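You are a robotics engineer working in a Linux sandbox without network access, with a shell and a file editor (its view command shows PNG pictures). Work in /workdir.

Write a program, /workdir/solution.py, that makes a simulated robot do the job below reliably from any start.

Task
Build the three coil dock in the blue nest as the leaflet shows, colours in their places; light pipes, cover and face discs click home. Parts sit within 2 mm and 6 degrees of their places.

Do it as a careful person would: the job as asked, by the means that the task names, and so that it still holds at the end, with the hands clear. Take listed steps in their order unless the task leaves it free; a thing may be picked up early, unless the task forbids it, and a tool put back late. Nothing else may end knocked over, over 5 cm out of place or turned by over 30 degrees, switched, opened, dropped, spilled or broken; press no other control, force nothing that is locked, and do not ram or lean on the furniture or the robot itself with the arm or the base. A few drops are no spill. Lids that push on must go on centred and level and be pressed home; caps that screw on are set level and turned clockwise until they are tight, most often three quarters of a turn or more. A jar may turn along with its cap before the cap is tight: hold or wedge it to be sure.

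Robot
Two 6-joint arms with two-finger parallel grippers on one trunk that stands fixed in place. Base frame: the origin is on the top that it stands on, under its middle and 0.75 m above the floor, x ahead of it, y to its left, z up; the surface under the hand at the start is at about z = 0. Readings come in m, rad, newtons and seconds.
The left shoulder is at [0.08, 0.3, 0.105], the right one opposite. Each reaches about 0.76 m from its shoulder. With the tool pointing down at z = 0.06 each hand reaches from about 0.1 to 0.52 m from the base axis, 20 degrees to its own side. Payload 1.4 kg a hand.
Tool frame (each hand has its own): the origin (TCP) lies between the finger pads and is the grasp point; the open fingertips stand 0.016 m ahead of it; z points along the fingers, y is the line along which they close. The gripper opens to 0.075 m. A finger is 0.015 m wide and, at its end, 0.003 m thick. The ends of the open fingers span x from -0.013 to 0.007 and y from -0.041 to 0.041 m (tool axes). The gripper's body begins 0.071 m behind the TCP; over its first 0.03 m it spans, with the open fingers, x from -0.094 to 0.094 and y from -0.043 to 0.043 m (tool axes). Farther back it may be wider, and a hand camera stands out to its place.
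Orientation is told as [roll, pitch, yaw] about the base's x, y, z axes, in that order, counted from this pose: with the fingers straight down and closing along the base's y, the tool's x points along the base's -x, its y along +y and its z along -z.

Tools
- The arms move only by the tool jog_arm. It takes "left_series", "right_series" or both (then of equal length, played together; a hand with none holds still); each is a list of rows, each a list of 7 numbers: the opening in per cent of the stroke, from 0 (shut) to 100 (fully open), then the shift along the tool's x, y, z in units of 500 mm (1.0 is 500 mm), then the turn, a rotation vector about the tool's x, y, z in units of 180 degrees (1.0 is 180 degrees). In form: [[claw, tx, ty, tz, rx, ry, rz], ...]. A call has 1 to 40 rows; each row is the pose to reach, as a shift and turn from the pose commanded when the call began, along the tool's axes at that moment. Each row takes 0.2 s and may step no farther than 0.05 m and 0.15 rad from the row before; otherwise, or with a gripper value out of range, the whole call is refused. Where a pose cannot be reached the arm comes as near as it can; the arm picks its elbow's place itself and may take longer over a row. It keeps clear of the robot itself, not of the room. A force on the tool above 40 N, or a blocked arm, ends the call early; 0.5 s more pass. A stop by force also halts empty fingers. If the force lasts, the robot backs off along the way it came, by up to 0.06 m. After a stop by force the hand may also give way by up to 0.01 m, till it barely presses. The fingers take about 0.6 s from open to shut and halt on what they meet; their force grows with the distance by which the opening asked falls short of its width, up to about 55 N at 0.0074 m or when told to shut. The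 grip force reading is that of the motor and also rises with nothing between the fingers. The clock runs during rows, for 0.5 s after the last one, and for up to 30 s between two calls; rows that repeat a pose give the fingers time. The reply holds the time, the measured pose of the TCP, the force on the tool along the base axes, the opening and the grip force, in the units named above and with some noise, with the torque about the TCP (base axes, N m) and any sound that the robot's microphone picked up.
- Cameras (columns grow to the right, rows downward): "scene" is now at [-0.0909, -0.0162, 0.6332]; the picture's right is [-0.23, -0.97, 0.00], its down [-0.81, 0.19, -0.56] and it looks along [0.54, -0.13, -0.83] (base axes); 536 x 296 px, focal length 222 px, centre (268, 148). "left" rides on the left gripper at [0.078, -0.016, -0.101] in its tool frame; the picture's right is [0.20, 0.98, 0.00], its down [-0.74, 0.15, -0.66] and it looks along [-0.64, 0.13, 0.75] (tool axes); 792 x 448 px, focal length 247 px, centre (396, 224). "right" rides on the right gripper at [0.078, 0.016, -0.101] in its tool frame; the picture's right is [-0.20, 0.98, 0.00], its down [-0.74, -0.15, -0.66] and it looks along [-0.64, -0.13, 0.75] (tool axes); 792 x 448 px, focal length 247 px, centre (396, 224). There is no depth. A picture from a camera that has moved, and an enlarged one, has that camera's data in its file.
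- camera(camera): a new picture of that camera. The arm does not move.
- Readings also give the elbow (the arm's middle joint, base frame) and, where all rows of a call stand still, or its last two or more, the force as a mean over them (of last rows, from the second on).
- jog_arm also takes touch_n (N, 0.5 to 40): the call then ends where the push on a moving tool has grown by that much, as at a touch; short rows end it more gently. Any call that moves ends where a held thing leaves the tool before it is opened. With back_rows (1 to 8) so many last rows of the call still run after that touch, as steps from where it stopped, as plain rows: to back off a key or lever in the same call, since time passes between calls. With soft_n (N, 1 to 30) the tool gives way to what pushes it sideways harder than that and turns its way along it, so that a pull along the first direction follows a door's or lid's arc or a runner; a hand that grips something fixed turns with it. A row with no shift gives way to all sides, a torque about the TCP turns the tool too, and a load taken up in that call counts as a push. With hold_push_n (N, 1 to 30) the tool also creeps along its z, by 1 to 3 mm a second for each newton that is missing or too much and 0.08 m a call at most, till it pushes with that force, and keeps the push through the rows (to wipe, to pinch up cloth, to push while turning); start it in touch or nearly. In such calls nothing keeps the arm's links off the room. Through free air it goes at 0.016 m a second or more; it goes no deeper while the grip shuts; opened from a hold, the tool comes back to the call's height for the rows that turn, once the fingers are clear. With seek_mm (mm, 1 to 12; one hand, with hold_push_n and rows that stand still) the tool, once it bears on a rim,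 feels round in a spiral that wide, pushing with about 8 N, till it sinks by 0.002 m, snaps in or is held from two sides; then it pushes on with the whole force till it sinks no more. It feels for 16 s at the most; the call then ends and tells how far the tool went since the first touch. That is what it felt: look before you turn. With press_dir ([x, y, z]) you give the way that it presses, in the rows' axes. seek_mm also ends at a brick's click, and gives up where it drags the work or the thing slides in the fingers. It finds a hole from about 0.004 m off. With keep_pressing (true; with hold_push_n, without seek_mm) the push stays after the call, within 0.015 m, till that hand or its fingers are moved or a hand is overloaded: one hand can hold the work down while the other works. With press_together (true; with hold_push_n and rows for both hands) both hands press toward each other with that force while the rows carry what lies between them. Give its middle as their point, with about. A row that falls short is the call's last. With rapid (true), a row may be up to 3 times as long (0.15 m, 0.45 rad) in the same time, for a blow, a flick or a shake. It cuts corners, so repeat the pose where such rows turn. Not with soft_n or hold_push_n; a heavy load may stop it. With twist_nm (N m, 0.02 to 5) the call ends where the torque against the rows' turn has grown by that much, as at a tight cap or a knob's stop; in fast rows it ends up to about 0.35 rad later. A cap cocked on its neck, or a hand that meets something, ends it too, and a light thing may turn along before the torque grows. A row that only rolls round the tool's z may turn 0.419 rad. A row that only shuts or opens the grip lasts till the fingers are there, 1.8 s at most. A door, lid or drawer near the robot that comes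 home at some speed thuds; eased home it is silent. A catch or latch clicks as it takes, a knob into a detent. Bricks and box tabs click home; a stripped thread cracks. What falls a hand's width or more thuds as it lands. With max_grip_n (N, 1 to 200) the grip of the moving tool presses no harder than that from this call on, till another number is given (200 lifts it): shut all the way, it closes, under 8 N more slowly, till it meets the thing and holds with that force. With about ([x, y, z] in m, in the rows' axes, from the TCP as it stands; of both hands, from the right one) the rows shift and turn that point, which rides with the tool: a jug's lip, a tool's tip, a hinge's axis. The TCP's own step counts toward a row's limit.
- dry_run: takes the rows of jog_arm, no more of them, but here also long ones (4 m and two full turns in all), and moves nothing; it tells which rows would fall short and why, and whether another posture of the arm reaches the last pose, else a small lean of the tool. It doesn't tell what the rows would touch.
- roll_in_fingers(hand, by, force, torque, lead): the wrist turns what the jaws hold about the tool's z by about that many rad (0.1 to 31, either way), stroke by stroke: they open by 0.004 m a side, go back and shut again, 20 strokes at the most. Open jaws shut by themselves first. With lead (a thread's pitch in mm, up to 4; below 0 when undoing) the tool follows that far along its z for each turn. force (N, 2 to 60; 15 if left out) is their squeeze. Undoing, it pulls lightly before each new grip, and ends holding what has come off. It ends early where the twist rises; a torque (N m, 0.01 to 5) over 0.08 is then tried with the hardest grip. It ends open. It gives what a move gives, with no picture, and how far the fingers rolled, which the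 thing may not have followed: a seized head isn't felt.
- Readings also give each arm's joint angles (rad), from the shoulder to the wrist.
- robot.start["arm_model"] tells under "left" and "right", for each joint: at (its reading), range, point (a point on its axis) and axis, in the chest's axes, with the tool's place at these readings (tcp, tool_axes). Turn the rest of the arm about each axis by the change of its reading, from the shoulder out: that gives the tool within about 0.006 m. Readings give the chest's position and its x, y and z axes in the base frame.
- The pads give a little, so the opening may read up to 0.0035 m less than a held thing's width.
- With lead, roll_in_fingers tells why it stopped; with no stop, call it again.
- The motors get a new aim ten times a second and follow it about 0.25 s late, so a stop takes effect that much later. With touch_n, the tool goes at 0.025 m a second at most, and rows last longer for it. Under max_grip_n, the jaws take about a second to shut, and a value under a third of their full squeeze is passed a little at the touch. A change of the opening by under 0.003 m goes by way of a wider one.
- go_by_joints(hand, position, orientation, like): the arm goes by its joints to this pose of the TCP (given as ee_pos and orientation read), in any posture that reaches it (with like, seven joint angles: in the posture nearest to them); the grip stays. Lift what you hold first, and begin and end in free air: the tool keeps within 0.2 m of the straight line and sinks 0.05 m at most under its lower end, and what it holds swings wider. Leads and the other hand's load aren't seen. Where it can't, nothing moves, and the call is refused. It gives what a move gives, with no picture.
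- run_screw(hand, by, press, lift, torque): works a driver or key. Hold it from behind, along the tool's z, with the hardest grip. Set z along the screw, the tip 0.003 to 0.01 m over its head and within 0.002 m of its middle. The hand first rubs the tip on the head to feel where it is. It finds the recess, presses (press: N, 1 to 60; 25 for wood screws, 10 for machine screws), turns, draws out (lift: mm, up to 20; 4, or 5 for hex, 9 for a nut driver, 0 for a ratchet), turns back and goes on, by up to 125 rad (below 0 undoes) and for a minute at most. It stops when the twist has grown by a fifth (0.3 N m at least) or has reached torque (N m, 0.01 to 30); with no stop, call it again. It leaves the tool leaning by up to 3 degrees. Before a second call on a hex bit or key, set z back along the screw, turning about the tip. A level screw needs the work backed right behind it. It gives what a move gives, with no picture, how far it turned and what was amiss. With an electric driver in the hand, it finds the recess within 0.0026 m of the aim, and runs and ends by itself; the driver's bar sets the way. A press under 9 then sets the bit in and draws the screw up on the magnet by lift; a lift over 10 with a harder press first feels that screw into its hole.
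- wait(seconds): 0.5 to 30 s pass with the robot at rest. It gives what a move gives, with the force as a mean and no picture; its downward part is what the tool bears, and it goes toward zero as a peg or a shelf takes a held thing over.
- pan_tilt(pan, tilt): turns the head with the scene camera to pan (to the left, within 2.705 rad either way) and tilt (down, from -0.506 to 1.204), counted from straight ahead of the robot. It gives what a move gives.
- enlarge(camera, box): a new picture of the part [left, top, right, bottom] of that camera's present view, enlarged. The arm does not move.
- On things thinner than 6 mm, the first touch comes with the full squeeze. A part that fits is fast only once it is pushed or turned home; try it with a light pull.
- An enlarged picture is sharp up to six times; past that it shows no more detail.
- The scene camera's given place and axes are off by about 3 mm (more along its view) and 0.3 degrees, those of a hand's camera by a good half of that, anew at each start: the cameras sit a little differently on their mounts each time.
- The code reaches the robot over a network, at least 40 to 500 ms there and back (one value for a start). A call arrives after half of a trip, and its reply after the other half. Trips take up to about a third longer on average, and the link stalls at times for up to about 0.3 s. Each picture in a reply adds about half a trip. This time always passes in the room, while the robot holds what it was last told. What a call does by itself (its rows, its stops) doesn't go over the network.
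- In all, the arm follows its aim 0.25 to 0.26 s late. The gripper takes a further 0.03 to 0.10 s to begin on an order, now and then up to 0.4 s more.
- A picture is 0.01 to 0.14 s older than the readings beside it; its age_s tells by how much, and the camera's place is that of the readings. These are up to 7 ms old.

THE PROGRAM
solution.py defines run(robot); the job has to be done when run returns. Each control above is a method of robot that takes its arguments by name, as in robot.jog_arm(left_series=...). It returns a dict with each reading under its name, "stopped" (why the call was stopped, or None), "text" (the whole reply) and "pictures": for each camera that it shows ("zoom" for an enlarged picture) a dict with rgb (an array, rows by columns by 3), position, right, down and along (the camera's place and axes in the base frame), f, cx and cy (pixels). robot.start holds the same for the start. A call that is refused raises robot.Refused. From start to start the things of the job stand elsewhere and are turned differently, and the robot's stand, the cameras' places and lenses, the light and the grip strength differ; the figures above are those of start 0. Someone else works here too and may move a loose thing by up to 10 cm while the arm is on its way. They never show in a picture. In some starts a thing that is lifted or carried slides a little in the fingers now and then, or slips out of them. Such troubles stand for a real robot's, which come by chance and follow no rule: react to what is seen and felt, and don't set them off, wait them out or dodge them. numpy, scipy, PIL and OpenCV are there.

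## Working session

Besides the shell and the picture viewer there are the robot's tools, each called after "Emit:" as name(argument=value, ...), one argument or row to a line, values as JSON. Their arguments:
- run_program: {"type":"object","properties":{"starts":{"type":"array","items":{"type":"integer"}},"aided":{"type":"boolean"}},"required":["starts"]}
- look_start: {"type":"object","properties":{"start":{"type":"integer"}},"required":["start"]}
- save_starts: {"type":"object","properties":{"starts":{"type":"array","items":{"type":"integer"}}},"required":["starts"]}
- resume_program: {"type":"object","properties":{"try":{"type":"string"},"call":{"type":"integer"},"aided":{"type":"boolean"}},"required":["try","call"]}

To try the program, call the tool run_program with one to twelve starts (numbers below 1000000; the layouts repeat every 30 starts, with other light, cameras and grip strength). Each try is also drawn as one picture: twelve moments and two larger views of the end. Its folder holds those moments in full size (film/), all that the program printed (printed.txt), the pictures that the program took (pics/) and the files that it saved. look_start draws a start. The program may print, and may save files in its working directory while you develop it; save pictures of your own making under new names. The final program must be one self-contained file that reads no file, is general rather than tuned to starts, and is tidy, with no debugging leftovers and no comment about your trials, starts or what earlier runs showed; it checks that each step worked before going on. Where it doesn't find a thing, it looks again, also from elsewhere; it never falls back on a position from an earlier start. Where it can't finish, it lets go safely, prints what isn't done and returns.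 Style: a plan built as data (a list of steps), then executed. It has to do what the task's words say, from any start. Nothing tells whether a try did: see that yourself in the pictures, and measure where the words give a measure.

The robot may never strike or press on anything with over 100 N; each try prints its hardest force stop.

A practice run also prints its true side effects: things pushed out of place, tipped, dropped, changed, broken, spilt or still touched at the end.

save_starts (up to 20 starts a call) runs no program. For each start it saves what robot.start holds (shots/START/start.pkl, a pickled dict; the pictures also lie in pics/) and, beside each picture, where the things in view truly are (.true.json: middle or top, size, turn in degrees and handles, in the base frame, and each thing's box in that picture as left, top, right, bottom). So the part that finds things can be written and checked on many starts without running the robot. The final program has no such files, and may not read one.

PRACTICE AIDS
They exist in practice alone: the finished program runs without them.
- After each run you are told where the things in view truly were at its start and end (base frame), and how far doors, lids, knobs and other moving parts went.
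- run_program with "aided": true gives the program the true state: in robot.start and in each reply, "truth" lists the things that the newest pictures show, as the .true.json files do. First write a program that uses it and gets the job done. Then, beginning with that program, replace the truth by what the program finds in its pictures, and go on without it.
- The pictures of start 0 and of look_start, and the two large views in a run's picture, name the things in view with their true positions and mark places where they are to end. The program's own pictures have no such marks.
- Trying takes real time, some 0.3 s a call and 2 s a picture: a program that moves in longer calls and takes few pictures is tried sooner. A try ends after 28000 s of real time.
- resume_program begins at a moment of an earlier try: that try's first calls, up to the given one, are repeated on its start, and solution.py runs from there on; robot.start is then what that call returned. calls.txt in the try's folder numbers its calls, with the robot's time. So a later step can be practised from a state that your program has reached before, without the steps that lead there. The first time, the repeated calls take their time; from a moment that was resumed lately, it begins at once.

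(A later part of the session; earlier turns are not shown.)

```bash
cd /workdir && cat src/30_arm.py src/40_belief.py src/50_robot.py
```

```text
# ---------------------------------------------------------------- the arms' kinematics

HANDS = ("left", "right")
SIDE = {"left": 1, "right": -1}
TOOL_DOWN = np.diag([-1.0, 1.0, -1.0])
UPPER_ARM, FOREARM, FOREARM_BEND, WRIST = 0.264, 0.2522, 0.2402, 0.074
WRIST_TO_TOOL = np.array([0.044, 0.0, 0.1664])
JOINT_LOW = np.array([-2.583, -1.535, 0.035, -1.535, 0.035, -2.059])
JOINT_HIGH = np.array([3.019, 2.059, 3.054, 1.535, 3.106, 2.059])


def column(hand):
    return np.array([0.06, 0.3 * SIDE[hand], 0.105])


def linkage(hand, q):
    """The tool's pose, and each joint's axis and a point on it."""
    side = SIDE[hand]
    forearm = FOREARM * np.array([-np.sin(FOREARM_BEND), 0, np.cos(FOREARM_BEND)])
    chain = [(column(hand), (0, 0, -side), q[0]), ((0.02, 0, 0), (0, 1, 0), q[1]),
             ((0, 0, UPPER_ARM), (0, 1, 0), q[2]), (forearm, (0, 1, 0), q[3] - np.pi),
             ((0, 0, -WRIST), (side, 0, 0), q[4] - np.pi / 2), ((0, 0, 0), (0, 0, side), q[5])]
    frame, axes, points = np.eye(4), [], []
    for offset, axis, angle in chain:
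        frame = frame @ pose(turn(angle * np.array(axis, float)), offset)
        axes.append(frame[:3, :3] @ axis)
        points.append(frame[:3, 3])
    return frame @ pose(TOOL_DOWN) @ pose(None, WRIST_TO_TOOL), np.array(axes), np.array(points)


def forward(hand, q):
    return linkage(hand, q)[0]


def joints_for(hand, tool):
    """Joint angles for a tool pose, elbow up; None if the arm is too short."""
    side, rotation = SIDE[hand], tool[:3, :3]
    wrist = tool[:3, 3] - rotation @ WRIST_TO_TOOL - column(hand)
    bearing = np.arctan2(wrist[1], wrist[0])
    local = turn_z(-bearing) @ rotation
    swing, pitch = np.arcsin(local[1, 2]), np.arctan2(-local[0, 2], -local[2, 2])
    roll = yaw_of((turn_y(pitch) @ turn_x(swing) @ TOOL_DOWN).T @ local)
    out = np.hypot(wrist[0], wrist[1]) - 0.02 + WRIST * np.sin(pitch)
    rise = wrist[2] + WRIST * np.cos(pitch)
    cosine = (out ** 2 + rise ** 2 - UPPER_ARM ** 2 - FOREARM ** 2) / (2 * UPPER_ARM * FOREARM)
    if abs(cosine) > 1:
        return None
    bend = np.arccos(cosine)
    shoulder = np.arctan2(out, rise) - np.arctan2(FOREARM * np.sin(bend), UPPER_ARM + FOREARM * cosine)
    elbow = bend + FOREARM_BEND
    return np.array([-side * bearing, shoulder, elbow, pitch + np.pi - shoulder - elbow,
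                     np.pi / 2 + side * swing, -side * roll])


def read_pose(reply, hand):
    rotation = Rotation.from_euler("xyz", reply[hand + "_orientation"]).as_matrix()
    return pose(rotation @ TOOL_DOWN, reply[hand + "_ee_pos"])



# ---------------------------------------------------------------- what is known, and how well

class Belief:
    """A Kalman filter over the errors of the arms, of the head and of the things' poses.

    Terms are (item, matrix) pairs: the sum of each item's error times its matrix.
    """

    def __init__(self):
        self.slots, self.spread = {}, np.zeros((0, 0))

    def matrix(self, terms, rows=6):
        out = np.zeros((rows, len(self.spread)))
        for item, matrix in terms:
            out[:, self.slots[item]] += matrix
        return out

    def spread_of(self, terms):
        matrix = self.matrix(terms)
        return matrix @ self.spread @ matrix.T

    def renew(self, item, spread, terms=()):
        """From now on the item's error is the terms, and a fresh error of that spread."""
        if item not in self.slots:
            self.slots[item] = slice(len(self.spread), len(self.spread) + len(spread))
            self.spread = np.pad(self.spread, (0, len(spread)))
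        slot, matrix = self.slots[item], self.matrix(terms, len(spread))
        shared = matrix @ self.spread
        self.spread[slot], self.spread[:, slot] = shared, shared.T
        self.spread[slot, slot] = shared @ matrix.T + spread

    def forget(self, item):
        gone = np.arange(len(self.spread))[self.slots.pop(item)]
        self.spread = np.delete(np.delete(self.spread, gone, 0), gone, 1)
        for other, slot in self.slots.items():
            if slot.start > gone[0]:
                self.slots[other] = slice(slot.start - len(gone), slot.stop - len(gone))

    def loosen(self, item, spread):
        self.renew(item, spread, [(item, np.eye(len(spread)))])

    def learn(self, terms, spread, fit):
        """Takes in a fit of what the terms stand for, made with that spread as its prior."""
        gain = np.linalg.solve(spread, self.matrix(terms) @ self.spread).T
        left = np.linalg.inv(np.linalg.inv(spread) + fit.information)
        self.spread -= gain @ (spread - left) @ gain.T
        self.spread = (self.spread + self.spread.T) / 2
        step = gain @ fit.step
        for item, slot in self.slots.items():
            item.correct(step[slot])


class Thing:
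    """Something on the bench. While an arm holds it, its pose is in that tool's frame."""

    def __init__(self, kind, where):
        self.kind, self.shape, self.pose, self.holder = kind, kind.shape, where, None

    @property
    def place(self):
        return self.holder.tool @ self.pose if self.holder else self.pose

    def correct(self, step):
        self.pose = moved(self.pose, step)


def twin(where, near, period):
    """The pose that looks like where, given the period, and is turned most like near."""
    off = yaw_of(inverse(where) @ near)
    return where @ level(0, 0, 0, off - wrapped(off, period) if period else off)


# ---------------------------------------------------------------- the robot

STROKE = 0.075
JOINT_STIFFNESS = np.array([190.0, 260.0, 215.0, 20.0, 20.0, 10.0])
JOINT_FRICTION = np.array([4.0, 3.5, 5.0, 6.5, 4.0, 6.0]) * 1e-3
JOINT_ERROR = np.array([17.0, 17.0, 17.0, 28.0, 33.0, 35.0]) * 1e-3
POSTURE_ERROR = np.array([3.0, 3.5, 3.0, 3.5, 3.5, 3.5]) * 1e-3
SHOULDER_SAG, COLUMN_PLAY = 0.014, 0.002


class Link:
    """Calls the robot, keeps its newest readings, and counts the parts that it has heard click home."""

    def __init__(self, robot):
        self.robot, self.reading, self.calls, self.clicks = robot, robot.start, 0, 0

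    def call(self, control, **arguments):
        try:
            reply = getattr(self.robot, control)(**arguments)
        except self.robot.Refused as refusal:
            raise Trouble(f"{control} was refused: {refusal}") from refusal
        self.calls += 1
        if "left_ee_pos" in reply:
            self.reading = reply
        for line in reply["text"].splitlines():
            if line.startswith("heard"):
                self.clicks += line.count("snap") - line.count("pop")
        return reply


class Eye:
    """A camera. Its pose is known up to errors that the belief estimates."""

    def __init__(self, link, name):
        self.link, self.name = link, name
        self.lens = Picture(link.reading["pictures"][name])

    def enlarge(self, middle, zoom):
        half = self.lens.size / zoom / 2
        middle = np.clip(middle, half, self.lens.size - half)
        box = np.rint(np.r_[middle - half, middle + half]).astype(int).tolist()
        return Picture(self.link.call("enlarge", camera=self.name, box=box)["pictures"]["zoom"])

    def picture(self, points=None):
        """The whole view, or the sharpest picture that shows the points."""
        if points is not None:
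            pixels = np.clip(self.lens.project(apply(inverse(self.camera), points)), 0, self.lens.size)
            zoom = min(6.0, *(self.lens.size / (np.ptp(pixels, axis=0) + 4)))
            if zoom > 1.1:
                return self.enlarge((pixels.min(0) + pixels.max(0)) / 2, zoom)
        return Picture(self.link.call("camera", camera=self.name)["pictures"][self.name])

    def tiles(self, points):
        """Enlarged pictures that together show all the points in view."""
        zoom = int(np.ceil(650 / self.lens.f))
        pixels = self.lens.project(apply(inverse(self.camera), points))
        cells = np.unique((pixels[self.lens.inside(pixels)] * zoom / self.lens.size).astype(int), axis=0)
        return [self.enlarge((cell + 0.5) * self.lens.size / zoom, 0.95 * zoom) for cell in cells]


class Head(Eye):
    def __init__(self, link, belief):
        super().__init__(link, "scene")
        self.belief, self.error, self.told = belief, np.eye(4), self.lens.pose
        belief.renew(self, spread_of(0.4 * DEG, 0.4 * DEG, 4 * MM, 6 * MM))

    @property
    def camera(self):
        return self.told @ self.error

    def correct(self, step):
        self.error = moved(self.error, step)

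    def pull(self, place):
        return -carry_steps(inverse(self.camera) @ place)

    def turn_to(self, pan, tilt):
        self.link.call("pan_tilt", pan=float(pan), tilt=float(tilt))
        self.told = self.picture().pose
        self.belief.loosen(self, spread_of(0.1 * DEG, 0.1 * DEG, 0.5 * MM, 0.5 * MM))


class Arm(Eye):
    """An arm and its hand's camera. Poses and joint angles are the true ones, as far as known."""

    def __init__(self, link, belief, hand):
        super().__init__(link, hand)
        self.belief, self.held, self.grip = belief, None, None
        self.calibrated = self.oriented = self.short = False
        self.aim, self.aim_known = read_pose(link.reading, hand), False
        self.mount = inverse(self.aim) @ self.lens.pose
        self.opening = STROKE
        self.errors, self.play = np.zeros((2, 6)), 0.0
        self.errors[0, 1] = SHOULDER_SAG
        self.friction, self.bias = JOINT_FRICTION.copy(), np.zeros(6)
        belief.renew(self, np.diag(np.r_[JOINT_ERROR, POSTURE_ERROR] ** 2))

    def read(self, what):
        return self.link.reading[f"{self.name}_{what}"]

    @property
    def motors(self):
        angles = joints_for(self.name, read_pose(self.link.reading, self.name))
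        return np.delete(self.read("joint angles"), 2) if angles is None else angles

    @property
    def offsets(self):
        return self.errors.sum(0) + np.r_[self.play, np.zeros(5)]

    @property
    def joints(self):
        return self.motors + self.offsets

    @property
    def tool(self):
        return forward(self.name, self.joints)

    @property
    def camera(self):
        return self.tool @ self.mount

    def correct(self, step):
        self.errors += step.reshape(2, 6)

    def pull(self, place):
        """How the errors of this arm change the pose in which it sees something at that place."""
        _, axes, points = linkage(self.name, self.joints)
        back = place[:3, :3].T
        return -np.tile(np.vstack([back @ axes.T, back @ np.cross(axes, place[:3, 3] - points).T]), 2)

    def calibrate(self):
        """Finds how the camera sits on the hand from the outline of the open fingers."""
        self.set_opening(STROKE)
        guess = inverse(self.mount)
        carry = carry_steps(guess)
        spread = carry @ spread_of(0.17 * DEG, 0.17 * DEG, 1.7 * MM, 1.7 * MM) @ carry.T
        outline = finger_outline(self.read("gripper_width") / 2 / MM)
        fit = Fitter([self.enlarge(self.lens.centre, 2.2)], outline).refine(guess, spread, 2 * MM)
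        if fit.support > 0.7:
            self.mount, self.calibrated = inverse(fit.pose), True
        return self.calibrated

    def send(self, aims, **options):
        """Commands poses in the frame of the readings, one row each."""
        for first in range(0, len(aims), 40):
            steps = [step_between(self.aim, aim) for aim in aims[first:first + 40]]
            rows = [[100 * self.opening / STROKE, *(step[3:] / 0.5), *(step[:3] / np.pi)]
                    for step in steps]
            reply = self.link.call("jog_arm", **{self.name + "_series": np.array(rows).tolist()},
                                   **options)
            self.aim, self.short = aims[first + len(rows) - 1], "out of reach" in reply["text"]
            if reply["stopped"] or self.short:
                self.aim, self.aim_known = read_pose(reply, self.name), False
                break
        return reply

    def set_opening(self, opening, **options):
        self.opening = min(opening, STROKE)
        return self.send([self.aim] * 2, **options)

    def closed_on(self, grip):
        return abs(self.read("gripper_width") / MM - 0.975 * grip.width + 0.5) < 1.7 + 0.025 * grip.width

    def renew_aim(self):
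        """After a stop the commanded pose is unknown; in free air it can be set afresh."""
        if not self.aim_known:
            angles = Rotation.from_matrix(self.aim[:3, :3] @ TOOL_DOWN).as_euler("xyz")
            with suppress(Trouble):
                self.link.call("go_by_joints", hand=self.name, position=self.aim[:3, 3].tolist(),
                               orientation=angles.tolist())
                self.aim_known = True

    def follow(self, path, push=0.0, free=True, **options):
        """Moves through joint angles, a row each, leading each joint by its friction.

        The last rows build up a push (newtons, downward) at the tool's point.
        """
        before, motors = self.joints, self.motors
        path = np.array(path)
        ways, aims, play = np.zeros(6), [], self.play
        for here, there in zip([before, *path], path):
            ways = np.where(np.abs(there - here) > 1e-4, np.sign(there - here), ways)
            ways[np.abs(there - before) < 4e-4] = 0
            play = -ways[0] * COLUMN_PLAY if ways[0] else play
            lead = self.bias + ways * self.friction
            aims.append(there - self.errors.sum(0) - np.r_[play, np.zeros(5)] + lead)
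        tool, axes, points = linkage(self.name, path[-1])
        bend = -push * np.cross(axes, tool[:3, 3] - points)[:, 2] / JOINT_STIFFNESS
        aims += [aims[-1] + share * bend for share in ((0.4, 0.8, 1, 1, 1) if push else (0,))]
        reply = self.send([forward(self.name, np.clip(aim, JOINT_LOW, JOINT_HIGH)) for aim in aims],
                          **options)
        turned = self.motors - motors
        self.play = np.clip(self.play - turned[0], -COLUMN_PLAY, COLUMN_PLAY)
        if ways[0] and abs(turned[0]) > 4 * COLUMN_PLAY:
            self.play = play
        self.drift(turned)
        if reply["stopped"]:
            raise Trouble(f"the {self.name} arm was stopped: {reply['stopped']}")
        if free and self.aim_known:
            miss = np.where((ways != 0) & (turned * ways > 1e-3), aims[-1] - self.motors - lead, 0)
            miss = miss.clip(-0.01, 0.01)
            self.bias += 0.2 * miss
            self.friction = np.clip(self.friction + 0.2 * ways * miss, 0.5 * JOINT_FRICTION,
                                    3 * JOINT_FRICTION)
        return reply

    def drift(self, turned):
        """The errors that go with the posture fade as the arm moves, and new ones come."""
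        keep = np.exp(-np.linalg.norm(turned[1:]) / 0.6)
        fresh = POSTURE_ERROR ** 2 * (1 - keep ** 2) + 0.3e-3 ** 2
        fresh[0] += min(abs(turned[0]), 0.7 * COLUMN_PLAY) ** 2
        self.errors[1] *= keep
        self.belief.renew(self, np.diag(np.r_[np.zeros(6), fresh]),
                          [(self, np.diag(np.repeat([1, keep], 6)))])

    def line(self, goal, pace=8 * MM, **options):
        """Takes the tool straight to a pose, at so much a row, slowing toward the end."""
        start = self.tool
        step = step_between(start, goal)
        rows = 1 + int(1.4 * max(np.linalg.norm(step[3:]) / pace, np.linalg.norm(step[:3]) / 0.06))
        shares = np.sin(np.pi / 2 * np.arange(1, rows + 2) / (rows + 1))
        path = [joints_for(self.name, moved(start, share * step)) for share in shares]
        if any(joints is None for joints in path):
            raise Trouble("a straight move is out of reach")
        return self.follow(path, **options)

    def travel(self, corners):
        """Goes through free air by way of joint angles, speeding up and slowing down gently."""
        corners = np.array([self.joints, *corners])
        lengths = np.abs(np.diff(corners, axis=0)) / (0.05, 0.05, 0.06, 0.08, 0.08, 0.1)
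        along = np.r_[0, np.cumsum(np.linalg.norm(lengths, axis=1) + 1e-6)]
        rows = 3 + int(1.3 * along[-1])
        times = np.arange(1, rows + 1) / rows
        spots = along[-1] * (times - 0.3 * np.sin(WHOLE * times) / WHOLE)
        self.renew_aim()
        self.follow(np.array([np.interp(spots, along, angles) for angles in corners.T]).T)
        if self.short and np.abs(self.joints - corners[-1]).max() > 0.05:
            raise Trouble(f"the {self.name} arm fell short on its way")
        self.renew_aim()

    def rise(self, height):
        """Lifts the tool, as far toward that height as the arm can."""
        for share in (1, 0.7, 0.4):
            goal = drawn_back(self.tool, share * height)
            joints = joints_for(self.name, goal)
            if joints is not None and (JOINT_LOW < joints).all() and (joints < JOINT_HIGH).all():
                self.line(goal, 5 * MM)
                return
```

```bash
cd /workdir && cat src/60_room.py
```

```text
# ---------------------------------------------------------------- keeping clear of things

SPARE, CLUTTER = 5 * MM, 28 * MM
UPRIGHT = np.radians([0, 8, -8, 15, -15, 22, -22])
PITCHES = np.r_[UPRIGHT, np.radians([30, -30, 35, 40, -38, 45, -45, -50])]
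PARKED = np.array([0.0, -0.7, 1.55, 0.6, np.pi / 2, 1.4])
PAD = np.array([(x, 0, z) for x in np.linspace(-10.5, 5, 32) for z in np.linspace(-6, 16.5, 46)])
FINGER_BALLS = np.array([(x, y, z, radius) for z, y, radius, xs in (
    (14.8, 1.5, 1.7, (-9, -5, -1, 3.5)), (10, 2, 2.4, (-10, -5.5, -1, 4)), (3, 2.5, 3.5, (-13, -5, 3)),
    (-6, 3, 4.5, (-19, -9, 2)), (-16, 4.5, 6, (-24, -12, 1)), (-30, 7.5, 9, (-32, -17, -2)),
    (-50, 12, 14, (-42, -24, -6))) for x in xs])
BODY_BALLS = np.array([(x, y, -88, 24) for x in (-72, -44, -14) for y in (-34, 0, 34)]
                      + [(-44, 0, -125, 36), (-44, 0, -166, 40), (15, 0, -122, 14), (45, 0, -112, 18)])

# The robot keeps these balls of its hand, whatever the opening, out of rods (ends, radius) of its body.
GUARDED = np.array([(x, side * y, z, radius) for side in (-1, 1) for x, y, z, radius in (
    (6, 42, -1, -1), (-20, 39, -9, 4), (-2, 52, -53, 9), (-48, 31, -60, 30), (-85, 53, -64, 7),
    (-69, 22, -102, 29), (-44, 21, -118, 38), (82, 20, -144, 16))]) * MM
GUARDS = np.array([(60, -372, 37, 60, -228, 37, 50), (60, 228, 37, 60, 372, 37, 50),
                   (3, 0, 0, 3, 0, 35, 57), (35, 0, 20, -75, 0, 300, 30)]) * MM

Carry = namedtuple("Carry", "cost thing arm grip grasp source target")


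def above(frame, height):
    return frame @ level(0, 0, height)


def hover_of(thing, grip):
    """How far above its grasp the hand first stops to look at a part."""
    return (thing.kind.size[2] - grip.tips + 22) * MM


def grasp_pose(grip, yaw, pitch):
    """The tool's pose in a part's frame, leaning about the line along which the fingers close."""
    rotation = turn_y(-pitch) @ TOOL_DOWN
    pad = PAD @ rotation.T
    rise = grip.tips - pad[:, 2].min()
    touching = (pad[:, 2] + rise <= grip.top) & (pad[:, 2] + rise >= 0)
    return level(grip.x * MM, 0, 0, yaw) @ pose(rotation, np.r_[-pad[touching, 0].mean(), 0, rise] * MM)


def hand_balls(arm, opening):
    """Balls (x, y, z, radius) that fill the hand, in the tool's frame: the fingers come first."""
    finger = FINGER_BALLS * MM + (0, opening / 2, 0, 0)
    return np.vstack([finger, finger * (1, -1, 1, 1), BODY_BALLS * MM, np.r_[arm.mount[:3, 3], 18 * MM]])


def part_balls(kind, where):
    """Points on the underside and the top of a part."""
    length, width, height = np.array(kind.size) * MM
    xs, ys = np.linspace(-length, length, 3 + int(length / 0.012)), np.linspace(-width, width, 3)
    points = [(x, y, z) for x in xs for y in ys for z in (0, height)]
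    return np.c_[apply(where, points), np.zeros(len(points))]


def placed_balls(where, balls):
    return np.c_[apply(where, balls[:, :3]), balls[:, 3]]


def arm_balls(hand, joints):
    """The tool's pose, and balls that fill the upper arm (the first five), forearm and wrist."""
    tool, axes, points = linkage(hand, joints)
    shares = np.linspace(0, 1, 5)[:, None]
    middles = np.vstack([points[1] + shares * (points[2] - points[1]),
                         points[2] + shares[1:] * (points[3] - points[2]),
                         points[4] + 0.045 * SIDE[hand] * axes[4]])
    return tool, np.c_[middles, [0.042] * 4 + [0.06] + [0.045] * 4 + [0.04]]


def ball_gap(a, b):
    return (np.linalg.norm(a[:, None, :3] - b[:, :3], axis=2) - a[:, 3:] - b[:, 3]).min()


def guard_gap(arm, joints):
    """How far the hand is from where the robot would refuse to take it, for fear of meeting itself."""
    tool, _, points = linkage(arm.name, joints - arm.errors[0])
    rods = np.vstack([GUARDS, np.r_[points[1], points[2], 54 * MM]])
    offsets, spans = apply(tool, GUARDED[:, :3])[:, None] - rods[:, :3], rods[:, 3:6] - rods[:, :3]
    shares = ((offsets * spans).sum(2) / (spans ** 2).sum(1)).clip(0, 1)
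    return (np.linalg.norm(offsets - shares[..., None] * spans, axis=2) - rods[:, 6] - GUARDED[:, 3:]).min()


def robot_stand():
    s = Shape()
    s.drum(0, 0, 60, 0, 40)
    s.drum(0, 0, 25, 0, 700)
    for y in (-300, 300):
        s.drum(60, y, 42, 0, 90)
        s.box(15, 95, y - 102, y + 102, 0, 5)
    return s


class Room:
    """Plans grasps and ways that keep an arm, and what it holds, clear of everything else."""

    def __init__(self, arms, things):
        self.arms, self.things = arms, things
        self.fixtures, self.spurned = [(robot_stand(), np.eye(4))], []

    def fence(self, low, high):
        """Keeps the arms over the bench: there may be walls beside it and machines behind it."""
        s, (_, right), (far, left) = Shape(), low / MM, high / MM
        s.box(far - 20, 2000, -2000, 2000, 0, 2000)
        s.box(-2000, 2000, -2000, right - 70, 0, 2000)
        s.box(-2000, 2000, left + 70, 2000, 0, 2000)
        self.fixtures[1:] = [(s, np.eye(4))]

    def gaps(self, balls, ignore=(), ground=0.0):
        """How far each ball stays from the ground and from all that is known to lie on the bench."""
        gap = balls[:, 2] - ground
        lying = [(t.shape, t.pose) for t in self.things if not t.holder and t not in ignore]
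        for shape, where in self.fixtures + lying:
            local = apply(inverse(where), balls[:, :3])
            outside = np.maximum(shape.bounds[0] - local, local - shape.bounds[1]).max(1)
            near = outside < balls[:, 3] + 0.04
            if near.any():
                gap[near] = np.minimum(gap[near], shape.distances(local[near]))
        return gap - balls[:, 3]

    def body_gap(self, arm, path, carried, ignore=(), ground=0.0):
        """The least gap of the arm's links and of balls that its tool carries, along a path."""
        least, moving = np.inf, []
        for joints in path:
            tool, links = arm_balls(arm.name, joints)
            balls = placed_balls(tool, carried)
            least = min(least, ball_gap(balls, links[:5]), guard_gap(arm, joints) + 3 * MM)
            moving += [balls, links[3:]]
        moving = np.vstack(moving)
        for other in self.arms:
            if other is not arm:
                least = min(least, ball_gap(moving, arm_balls(other.name, PARKED)[1]))
        return min(least, self.gaps(moving, ignore, ground).min())

    @staticmethod
    def reach(arm, tool, margin=0.04):
        """Joint angles for a tool pose, if it is well within reach."""
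        joints = joints_for(arm.name, tool)
        if joints is None or joints[2] < FOREARM_BEND + 8 * margin:
            return None
        if np.linalg.norm(apply(tool, -WRIST_TO_TOOL)[:2] - column(arm.name)[:2]) < 0.05:
            return None
        motors = joints - arm.errors[0]
        return joints if (np.minimum(motors - JOINT_LOW, JOINT_HIGH - motors) > margin).all() else None

    def raised(self, arm, joints, height, outward):
        """The arm with its tool so much higher and farther out, leaning outward if it must. Or None."""
        tool, axes, _ = linkage(arm.name, joints)
        position = tool[:3, 3] + height * UP + outward * np.cross(axes[1], UP)
        for lean in np.arange(0, 0.9, 0.05):
            if (found := self.reach(arm, pose(turn(-lean * axes[1]) @ tool[:3, :3], position), 0.02)) is not None:
                return found
        return None

    def way(self, arm, goal):
        """Corners of a way to the goal's joint angles: up, over, and down. None if there is no way."""
        start, carried = arm.joints, hand_balls(arm, arm.opening)
        if arm.held:
            carried = np.vstack([hand_balls(arm, arm.read("gripper_width")),
                                 part_balls(arm.held.kind, arm.held.pose)])

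        def gap(a, b, ground=CLUTTER):
            count = 2 + int(np.abs(b - a).max() / 0.04)
            return self.body_gap(arm, np.linspace(a, b, count), carried, ground=ground)

        def lifts(joints):
            """Higher and higher postures near these joint angles that come no nearer to anything."""
            found, least = [joints], min(gap(joints, joints, 0) - 2 * MM, 10 * MM)
            for height in (0.02, 0.04, 0.07, 0.11):
                higher = (self.raised(arm, joints, height, slant * height) for slant in (0, 0.5, 1, 2, -0.5))
                found.append(next((up for up in higher if up is not None and gap(joints, up, 0) > least), found[-1]))
            return found

        ups, downs, random = lifts(start), lifts(goal), np.random.default_rng(0)
        for margin in (15 * MM, 7 * MM, 2 * MM):
            starts = [i for i, up in enumerate(ups) if gap(up, up) > margin]
            ends = [j for j, down in enumerate(downs) if gap(down, down) > margin]
            pairs = sorted(itertools.product(starts, ends), key=sum)
            for i, j in pairs:
                if gap(ups[i], downs[j]) > margin:
                    return [ups[i], downs[j], goal]
            for trial in range(150 if pairs else 0):
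                i, j = pairs[random.integers(len(pairs))]
                legs = [ups[i], *self.detour(arm, ups[i], downs[j], random, 0.3 + trial / 100), downs[j]]
                if all(leg is not None for leg in legs) and all(gap(a, b) > margin for a, b in zip(legs, legs[1:])):
                    return legs + [goal]
        return None

    def detour(self, arm, start, goal, random, boldness):
        """Two postures between start and goal, higher up, and mostly drawn in toward the arm's column."""
        outward, rise = random.uniform(-0.2, 0.08) * boldness, random.uniform(0, 0.1) * boldness
        for share in np.sort(random.uniform(-0.2, 1.2, 2).clip(0, 1)):
            joints = start + share * (goal - start)
            joints[5] = start[5] + random.uniform(-0.3, 1.3) * (goal[5] - start[5])
            yield self.raised(arm, joints, rise, outward)

    def lookout(self, arm, point):
        """A tool pose from which the hand's camera sees a point well, or None."""
        options = []
        for yaw, pitch, distance, aside in itertools.product(np.arange(0, WHOLE, 15 * DEG), np.arange(-0.4, 0.7, 0.2),
                                                             (0.27, 0.33, 0.4), (0, -0.6, 0.6)):
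            tool = pose(turn_z(yaw) @ turn_y(-pitch) @ TOOL_DOWN)
            ray = np.array([aside, -0.37, 1])
            tool[:3, 3] = point - apply(tool @ arm.mount, distance * ray / np.linalg.norm(ray))
            if (joints := self.reach(arm, tool, 0.08)) is not None:
                options.append((abs(pitch) + 4 * distance + abs(aside) + 0.4 * abs(joints[5]), joints))
        for _, joints in sorted(options, key=lambda option: option[0]):
            tool, links = arm_balls(arm.name, joints)
            if (not Balls(links[:9]).hides(point[None], apply(tool, arm.mount[:3, 3]))[0]
                    and self.body_gap(arm, [joints], hand_balls(arm, STROKE)) > 0.025):
                return tool
        return None

    def stance_cost(self, arm, thing, frame, grip, grasp, rise):
        """How awkward it is to have the hand at a part in that frame, and up to rise above it.

        A stance that was spurned, since something went wrong in it, costs more.
        """
        tools = [drawn_back(frame @ grasp, height) for height in (0, rise / 3, rise)]
        path = [self.reach(arm, tool, margin) for tool, margin in zip(tools, (0.04, 0.03, 0.015))]
        if any(joints is None for joints in path):
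            return np.inf
        fingers, body = np.split(hand_balls(arm, grip.width * MM + 2 * SPARE), [2 * len(FINGER_BALLS)])
        finger_gap = self.gaps(np.vstack([placed_balls(tool, fingers) for tool in tools]), [thing]).min()
        body_gap = min(self.body_gap(arm, path, body, [thing]),
                       (thing.shape.distances(apply(grasp, body[:, :3])) - body[:, 3]).min())
        if finger_gap < -0.5 * MM or body_gap < 4 * MM:
            return np.inf
        slack = np.minimum(path - JOINT_LOW, JOINT_HIGH - path).min()
        stretch = min(path[0][2], path[-1][2]) - FOREARM_BEND
        return (2 * np.exp(-finger_gap / (2 * MM)) + 2 * np.exp(-body_gap / (10 * MM))
                + 0.5 * np.exp(-slack / 0.08) + 3 * np.exp(-stretch / 0.3) + 0.05 * abs(path[0][5])
                + sum(np.abs(step_between(tools[0], tool) / (0.5, 0.5, 0.5, 0.03, 0.02, 0.07)).max() < 1
                      for tool in self.spurned))

    def carry(self, thing, source, target, rise, pitches=UPRIGHT):
        """The handiest way for one arm to take a part from one frame to another, or None."""
        best = None
        for pitch, grip, arm in itertools.product(pitches, thing.kind.grips, self.arms):
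            base = 3 * thing.kind.grips.index(grip) + 2.5 * (pitch / 0.5) ** 2
            if best and base >= best.cost:
                continue
            yaws = np.arange(0, WHOLE - 0.01, grip.period or 15 * DEG)
            grasps = [grasp_pose(grip, yaw, pitch) for yaw in yaws]
            takes = [self.stance_cost(arm, thing, source, grip, g, hover_of(thing, grip)) for g in grasps]
            if min(takes) == np.inf:
                continue
            puts = [self.stance_cost(arm, thing, target, grip, g, rise) for g in grasps]
            for i, j in itertools.product(range(len(yaws)), repeat=2):
                cost, period = base + takes[i] + puts[j], thing.kind.period
                alike = not period or abs(wrapped(yaws[j] - yaws[i], period)) < 0.01
                if alike and cost < (best.cost if best else np.inf):
                    best = Carry(cost, thing, arm, grip, grasps[i], source,
                                 target @ level(0, 0, 0, yaws[j] - yaws[i]))
        return best
```

```bash
cd /workdir && cat src/70_scene.py
```

```text
# ---------------------------------------------------------------- finding and following the things

BENCH_POINTS = lattice(np.arange(0, 0.73, 0.02), np.arange(-0.8, 0.81, 0.02), [0])
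HEAD_VIEWS = (0.62, 0.98), (-0.62, 0.98)
HAND_VIEWS = np.vstack([lattice([0.13], (-0.42, 0.42), [0]),
                        lattice((0.2, 0.45), (0, -0.22, 0.22, -0.44, 0.44, -0.66, 0.66), [0])])
SURE, FAIR, LIKELY = 0.84, 0.76, 0.62
DOCK_HEIGHTS = 12, 24, 36
LOOKALIKES = [(level((middle + shift) * MM, 0, 0, yaw), yaw + abs(shift) / 4)
              for middle, yaw in ((0, 0), (4, np.pi)) for shift in (0, -74, 74)]
PUSHED = spread_of(1 * DEG, 6 * DEG, 8 * MM, 2 * MM)


def fit_noise(shape, view):
    """How far a fit may be off although it lies on the edges."""
    ray = view[:3, :3].T @ view[:3, 3]
    angle = 0.25 * MM / shape.span()
    noise = spread_of(angle + 0.05 * DEG, angle, 0.1 * MM, 0.1 * MM)
    noise[3:, 3:] += np.outer(ray, ray) * (0.6 * angle + 0.002) ** 2
    return noise


def first_doubt(kind, where, eye, astray):
    """How far a thing may be from where its colours put it; one that is astray may lean on others."""
    tilt, height = {FLOOR: (8, 7), LEAFLET: (1.5, 4), NEST: (0.1, 0.3)}.get(
        kind, (4, 4) if astray else (1.5, 5) if kind.shelf else (0.3, 0.4))
    yaw = 2.5 if kind.period == WHOLE else 12 if kind.period or kind is SINK else 0.1
    spread = spread_of(tilt * DEG, yaw * DEG, (12 if kind is LEAFLET else 2.5) * MM, 0)
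    spread[1, 1] = min(spread[1, 1], (3 * DEG) ** 2) if kind.long else spread[1, 1]
    ray = apply(inverse(where), eye)
    spread[3:, 3:] += np.outer(ray, ray) * (height * MM / ray[2]) ** 2
    return spread


class Scene:
    """Knows what lies where, and takes the cameras to where they can see it."""

    def __init__(self, robot):
        self.link, self.belief = Link(robot), Belief()
        self.head = Head(self.link, self.belief)
        self.arms = [Arm(self.link, self.belief, hand) for hand in HANDS]
        self.things, self.hints, self.bare, self.astray = [], [], None, set()
        self.room = Room(self.arms, self.things)
        self.wanted = Counter([NEST, LEAFLET] + [step.kind for step in PLAN])

    @property
    def dock(self):
        return self.all_of(NEST)[0]

    def all_of(self, kind):
        return [thing for thing in self.things if thing.kind is kind]

    def on_dock(self, place):
        return (np.abs(apply(inverse(self.dock.pose), place[:3, 3])[:2]) < (0.15, 0.045)).all()

    def missing(self):
        return self.wanted - Counter(thing.kind for thing in self.things)

    def forget(self, thing):
        self.things.remove(thing)
        self.belief.forget(thing)

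    def lose(self, thing):
        """A thing is not where it was thought to be: it is to be sought, round there first."""
        self.hints.append((1.0, thing.kind, thing.place[:3, 3] * (1, 1, 0)))
        self.astray.add(thing.kind)
        if thing.holder:
            thing.holder.held = None
        self.forget(thing)

    # ---- moving

    def go(self, arm, tool):
        """Takes an arm through free air to a pose; the other arm makes room first."""
        for other in self.arms:
            if other is not arm:
                self.park(other)
        joints = joints_for(arm.name, tool)
        way = None if joints is None else self.room.way(arm, joints)
        self.room.spurned.append(tool)
        if way is None:
            raise Trouble(f"the {arm.name} arm has no free way")
        arm.travel(way)
        self.room.spurned.pop()

    def park(self, arm):
        if np.abs(arm.joints - PARKED).max() > 0.1:
            way = self.room.way(arm, PARKED)
            if way is None:
                raise Trouble(f"the {arm.name} arm has no free way back")
            arm.travel(way)

    def find_bearings(self, arm):
        """A first look at the nest tells the arm how far its readings are off."""
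        if not arm.oriented:
            points = apply(self.dock.pose, lattice((0, -0.08, 0.08), [0], [0]))
            tool = next((tool for point in points if (tool := self.room.lookout(arm, point)) is not None), None)
            if tool is not None:
                self.go(arm, tool)
            if tool is None or not self.sight(arm, [arm.picture()], self.dock):
                raise Trouble(f"the {arm.name} hand does not see the nest")
            arm.oriented = True

    def watch(self, point):
        """Takes the nearer hand that can do so to where it sees a point. Gives that arm, or None."""
        for arm in sorted(self.arms, key=lambda arm: np.linalg.norm(column(arm.name) - point)):
            if (tool := self.room.lookout(arm, point)) is not None:
                self.find_bearings(arm)
                self.go(arm, tool)
                return arm
        return None

    # ---- looking

    def blinds(self, eye):
        """The parts of the robot that may stand in the eye's way, as (shape, pose) pairs."""
        balls, fingers = [], []
        for arm in self.arms:
            links = arm_balls(arm.name, arm.joints)[1]
            balls += [links[:9] * (1, 1, 1, 0.8), np.r_[column(arm.name) / (1, 1, 2), 0.04]]
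            if arm is eye:
                fingers = [(finger_solids(arm.read("gripper_width") / 2 / MM), arm.tool)]
            else:
                balls += [links[9:], placed_balls(arm.tool, hand_balls(arm, STROKE))]
        return [(Balls(np.vstack(balls)), np.eye(4))] + fingers

    def fitter(self, eye, pictures, thing):
        """A fitter that knows what may stand between the eye and the thing."""
        camera = eye.camera
        solids = [(t.shape, t.place) for t in self.things if t is not thing] + self.blinds(eye)
        points = apply(thing.place, np.vstack(thing.shape.edges)[::3, :3])
        blinds = [(shape, inverse(camera) @ where) for shape, where in solids if shape.hides(
            apply(inverse(where), points), apply(inverse(where), camera[:3, 3]), 8 * MM).any()]
        return Fitter(pictures, thing.shape, blinds)

    def expect(self, eye, thing):
        """Where the eye should see a thing, the errors that bear on that, and their spread."""
        view = inverse(eye.camera) @ thing.place
        terms = [(thing, np.eye(6))] + ([] if thing.holder else [(eye, eye.pull(thing.place))])
        return view, terms, self.belief.spread_of(terms) + fit_noise(thing.shape, view)

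    def sight(self, eye, pictures, thing, doubt=None, least=0.55):
        """Fits a thing where it is expected, or else within the doubt, and learns from the fit."""
        view, terms, spread = self.expect(eye, thing)
        fitter = self.fitter(eye, pictures, thing)
        fit = fitter.locate(view, spread)
        if doubt is not None and fit.support < 0.85:
            wider = fitter.locate(view, spread + doubt)
            if wider.support > max(fit.support + 0.1, 0.72) and wider.count >= 15:
                self.belief.loosen(thing, doubt)
                fit, spread = wider, spread + doubt
        if fit.support < least or fit.count < 15:
            return None
        self.belief.learn(terms, spread, fit)
        return fit

    def look(self, arm, thing, margin, doubt=None, least=0.55):
        """Fits a thing in a picture with so much room round it; failing that, in a wider one."""
        for room in (margin, 2 * margin + 5 * MM):
            picture = arm.picture(apply(thing.place, thing.shape.corners(room)))
            if fit := self.sight(arm, [picture], thing, doubt, least):
                return fit
        return None

    def tell_ends(self, arm, thing):
        """A long part looks much the same end for end, or one post along: takes what fits best."""
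        view, _, spread = self.expect(arm, thing)
        fitter = self.fitter(arm, [arm.picture()], thing)
        fits = [fitter.locate(view @ other, spread + PUSHED / 16) for other, _ in LOOKALIKES]
        if best := np.argmax([fit.count * (fit.support - 0.6) - handicap
                              for fit, (_, handicap) in zip(fits, LOOKALIKES)]):
            thing.pose = arm.camera @ fits[best].pose
            self.belief.renew(thing, PUSHED / 9)

    # ---- searching

    def vacant(self, eye, kind, where):
        """Whether a thing could lie there, with no known thing in its place or in front of it."""
        middle, camera = where[:3, 3] + kind.size[2] * MM * UP, eye.camera[:3, 3]
        for thing in self.things:
            spot, origin = apply(inverse(thing.place), [middle, camera])
            reach = np.maximum(np.array(thing.kind.size[:2]) + 4, 25) * MM
            beneath = thing.kind is not LEAFLET and (np.abs(spot[:2]) < reach).all()
            if thing.shape.hides(spot[None], origin, 3 * MM)[0] or beneath and thing.kind is not NEST:
                return False
        return True

    def places(self, eye, chart, kind):
        """Where the colours suggest a thing; one that is astray may also lie on the bench or the dock."""
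        heights = {kind.shelf} | ({0, *DOCK_HEIGHTS} if kind in self.astray else set())
        for height in heights:
            places = (where for where in chart.search(kind.looks, kind.period, height * MM)
                      if self.vacant(eye, kind, where) and (height not in DOCK_HEIGHTS or self.on_dock(where)))
            yield from itertools.islice(places, 3 if kind.long else 8)

    def try_out(self, eye, pictures, kind, where):
        """How well the outline of a thing of that kind fits near there, and how much of it shows."""
        thing = Thing(kind, where)
        self.belief.renew(thing, first_doubt(kind, where, eye.camera[:3, 3], kind in self.astray))
        view, _, spread = self.expect(eye, thing)
        self.belief.forget(thing)
        fit = self.fitter(eye, pictures, thing).locate(view, spread)
        shown = fit.count / len(kind.shape.samples(inverse(fit.pose)[:3, 3]))
        return fit.support - (0.2 if kind is LEAFLET else 0.4) * max(0.0, 0.85 - shown)

    def admit(self, eye, pictures, kind, where):
        thing = Thing(kind, where)
        slide = np.diag([0, 0, 1, 1, 1, 0]) @ -eye.pull(where)
        self.belief.renew(thing, first_doubt(kind, where, eye.camera[:3, 3], kind in self.astray), [(eye, slide)])
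        self.things.append(thing)
        if not self.sight(eye, pictures, thing, least=FAIR if kind.grips else LIKELY):
            self.forget(thing)

    def scan(self, eye, points):
        """Looks round the points for missing things, big ones first.

        What the head sees doubtfully, or at an unknown height, becomes a hint for the hands.
        """
        pictures = eye.tiles(points)
        if self.all_of(NEST):
            self.sight(eye, pictures, self.dock, least=0.7)
        chart = Chart(pictures, eye.camera)
        for kinds in ([NEST, LEAFLET], [FLOOR, BOARD, COVER], [kind for kind in self.wanted if not kind.long]):
            trials = [(self.try_out(eye, pictures, kind, where), kind, where)
                      for kind in filter(self.missing().get, kinds) for where in self.places(eye, chart, kind)]
            for merit, kind, where in sorted(trials, key=lambda trial: -trial[0]):
                if merit > LIKELY and self.missing()[kind] and self.vacant(eye, kind, where):
                    if eye is self.head and kind.grips and (merit < SURE or kind in self.astray and not kind.long):
                        self.hints.append((merit, kind, where[:3, 3]))
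                    elif merit > FAIR or not kind.grips:
                        self.admit(eye, pictures, kind, where)
        return chart

    def follow_hints(self, hints):
        visited = []
        for _, kind, point in hints:
            wanted = self.missing()[kind] if kind else self.missing()
            if wanted and all(np.linalg.norm(point - other) > 0.06 for other in visited):
                visited.append(point)
                if arm := self.watch(point):
                    self.scan(arm, BENCH_POINTS[np.linalg.norm(BENCH_POINTS - point, axis=1) < 0.19])

    def survey(self):
        """Seeks what is missing: round where it was lost, with the head, and with the hands again."""
        hints, self.hints = self.hints[::-1], []
        self.follow_hints(hints)
        if not self.missing():
            return
        for arm in self.arms:
            self.park(arm)
        self.bare, nudge = False, np.random.default_rng(self.link.calls).uniform(-0.04, 0.04, 2)
        for view in HEAD_VIEWS:
            self.head.turn_to(*(view + nudge))
            self.bare = self.bare | self.scan(self.head, BENCH_POINTS).mask(Paint.BENCH)
        if not (self.all_of(NEST) and self.all_of(LEAFLET)):
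            raise Trouble("the nest and its leaflet are not found")
        if len(self.room.fixtures) == 1:
            self.room.fence(*Chart.extent(self.bare))
        hints, self.hints = sorted(self.hints, key=lambda hint: -hint[0]), []
        self.follow_hints(hints + [(0, None, point) for point in HAND_VIEWS])

    def free_spots(self, kind, near):
        """Poses on bare bench with room for a part and the fingers, those near a point first."""
        length, width = np.array(kind.size[:2]) + 22
        footprint = lattice(np.linspace(-length, length, int(length / 4)), np.linspace(-width, width, 9), [4]) * MM
        yaws = np.arange(0, kind.period or 0.1, 30 * DEG)
        spots = lattice(np.arange(0.12, 0.5, 0.04), np.arange(-0.4, 0.41, 0.04), yaws)
        for x, y, yaw in spots[np.argsort(np.linalg.norm(spots[:, :2] - near[:2], axis=1), kind="stable")]:
            points = apply(level(x, y, 0, yaw), footprint)
            if (self.bare[Chart.cells(*points.T[:2])].mean() > 0.93
                    and self.room.gaps(np.c_[points, np.zeros(len(points))]).min() > 0):
                yield level(x, y, 0, yaw)
```

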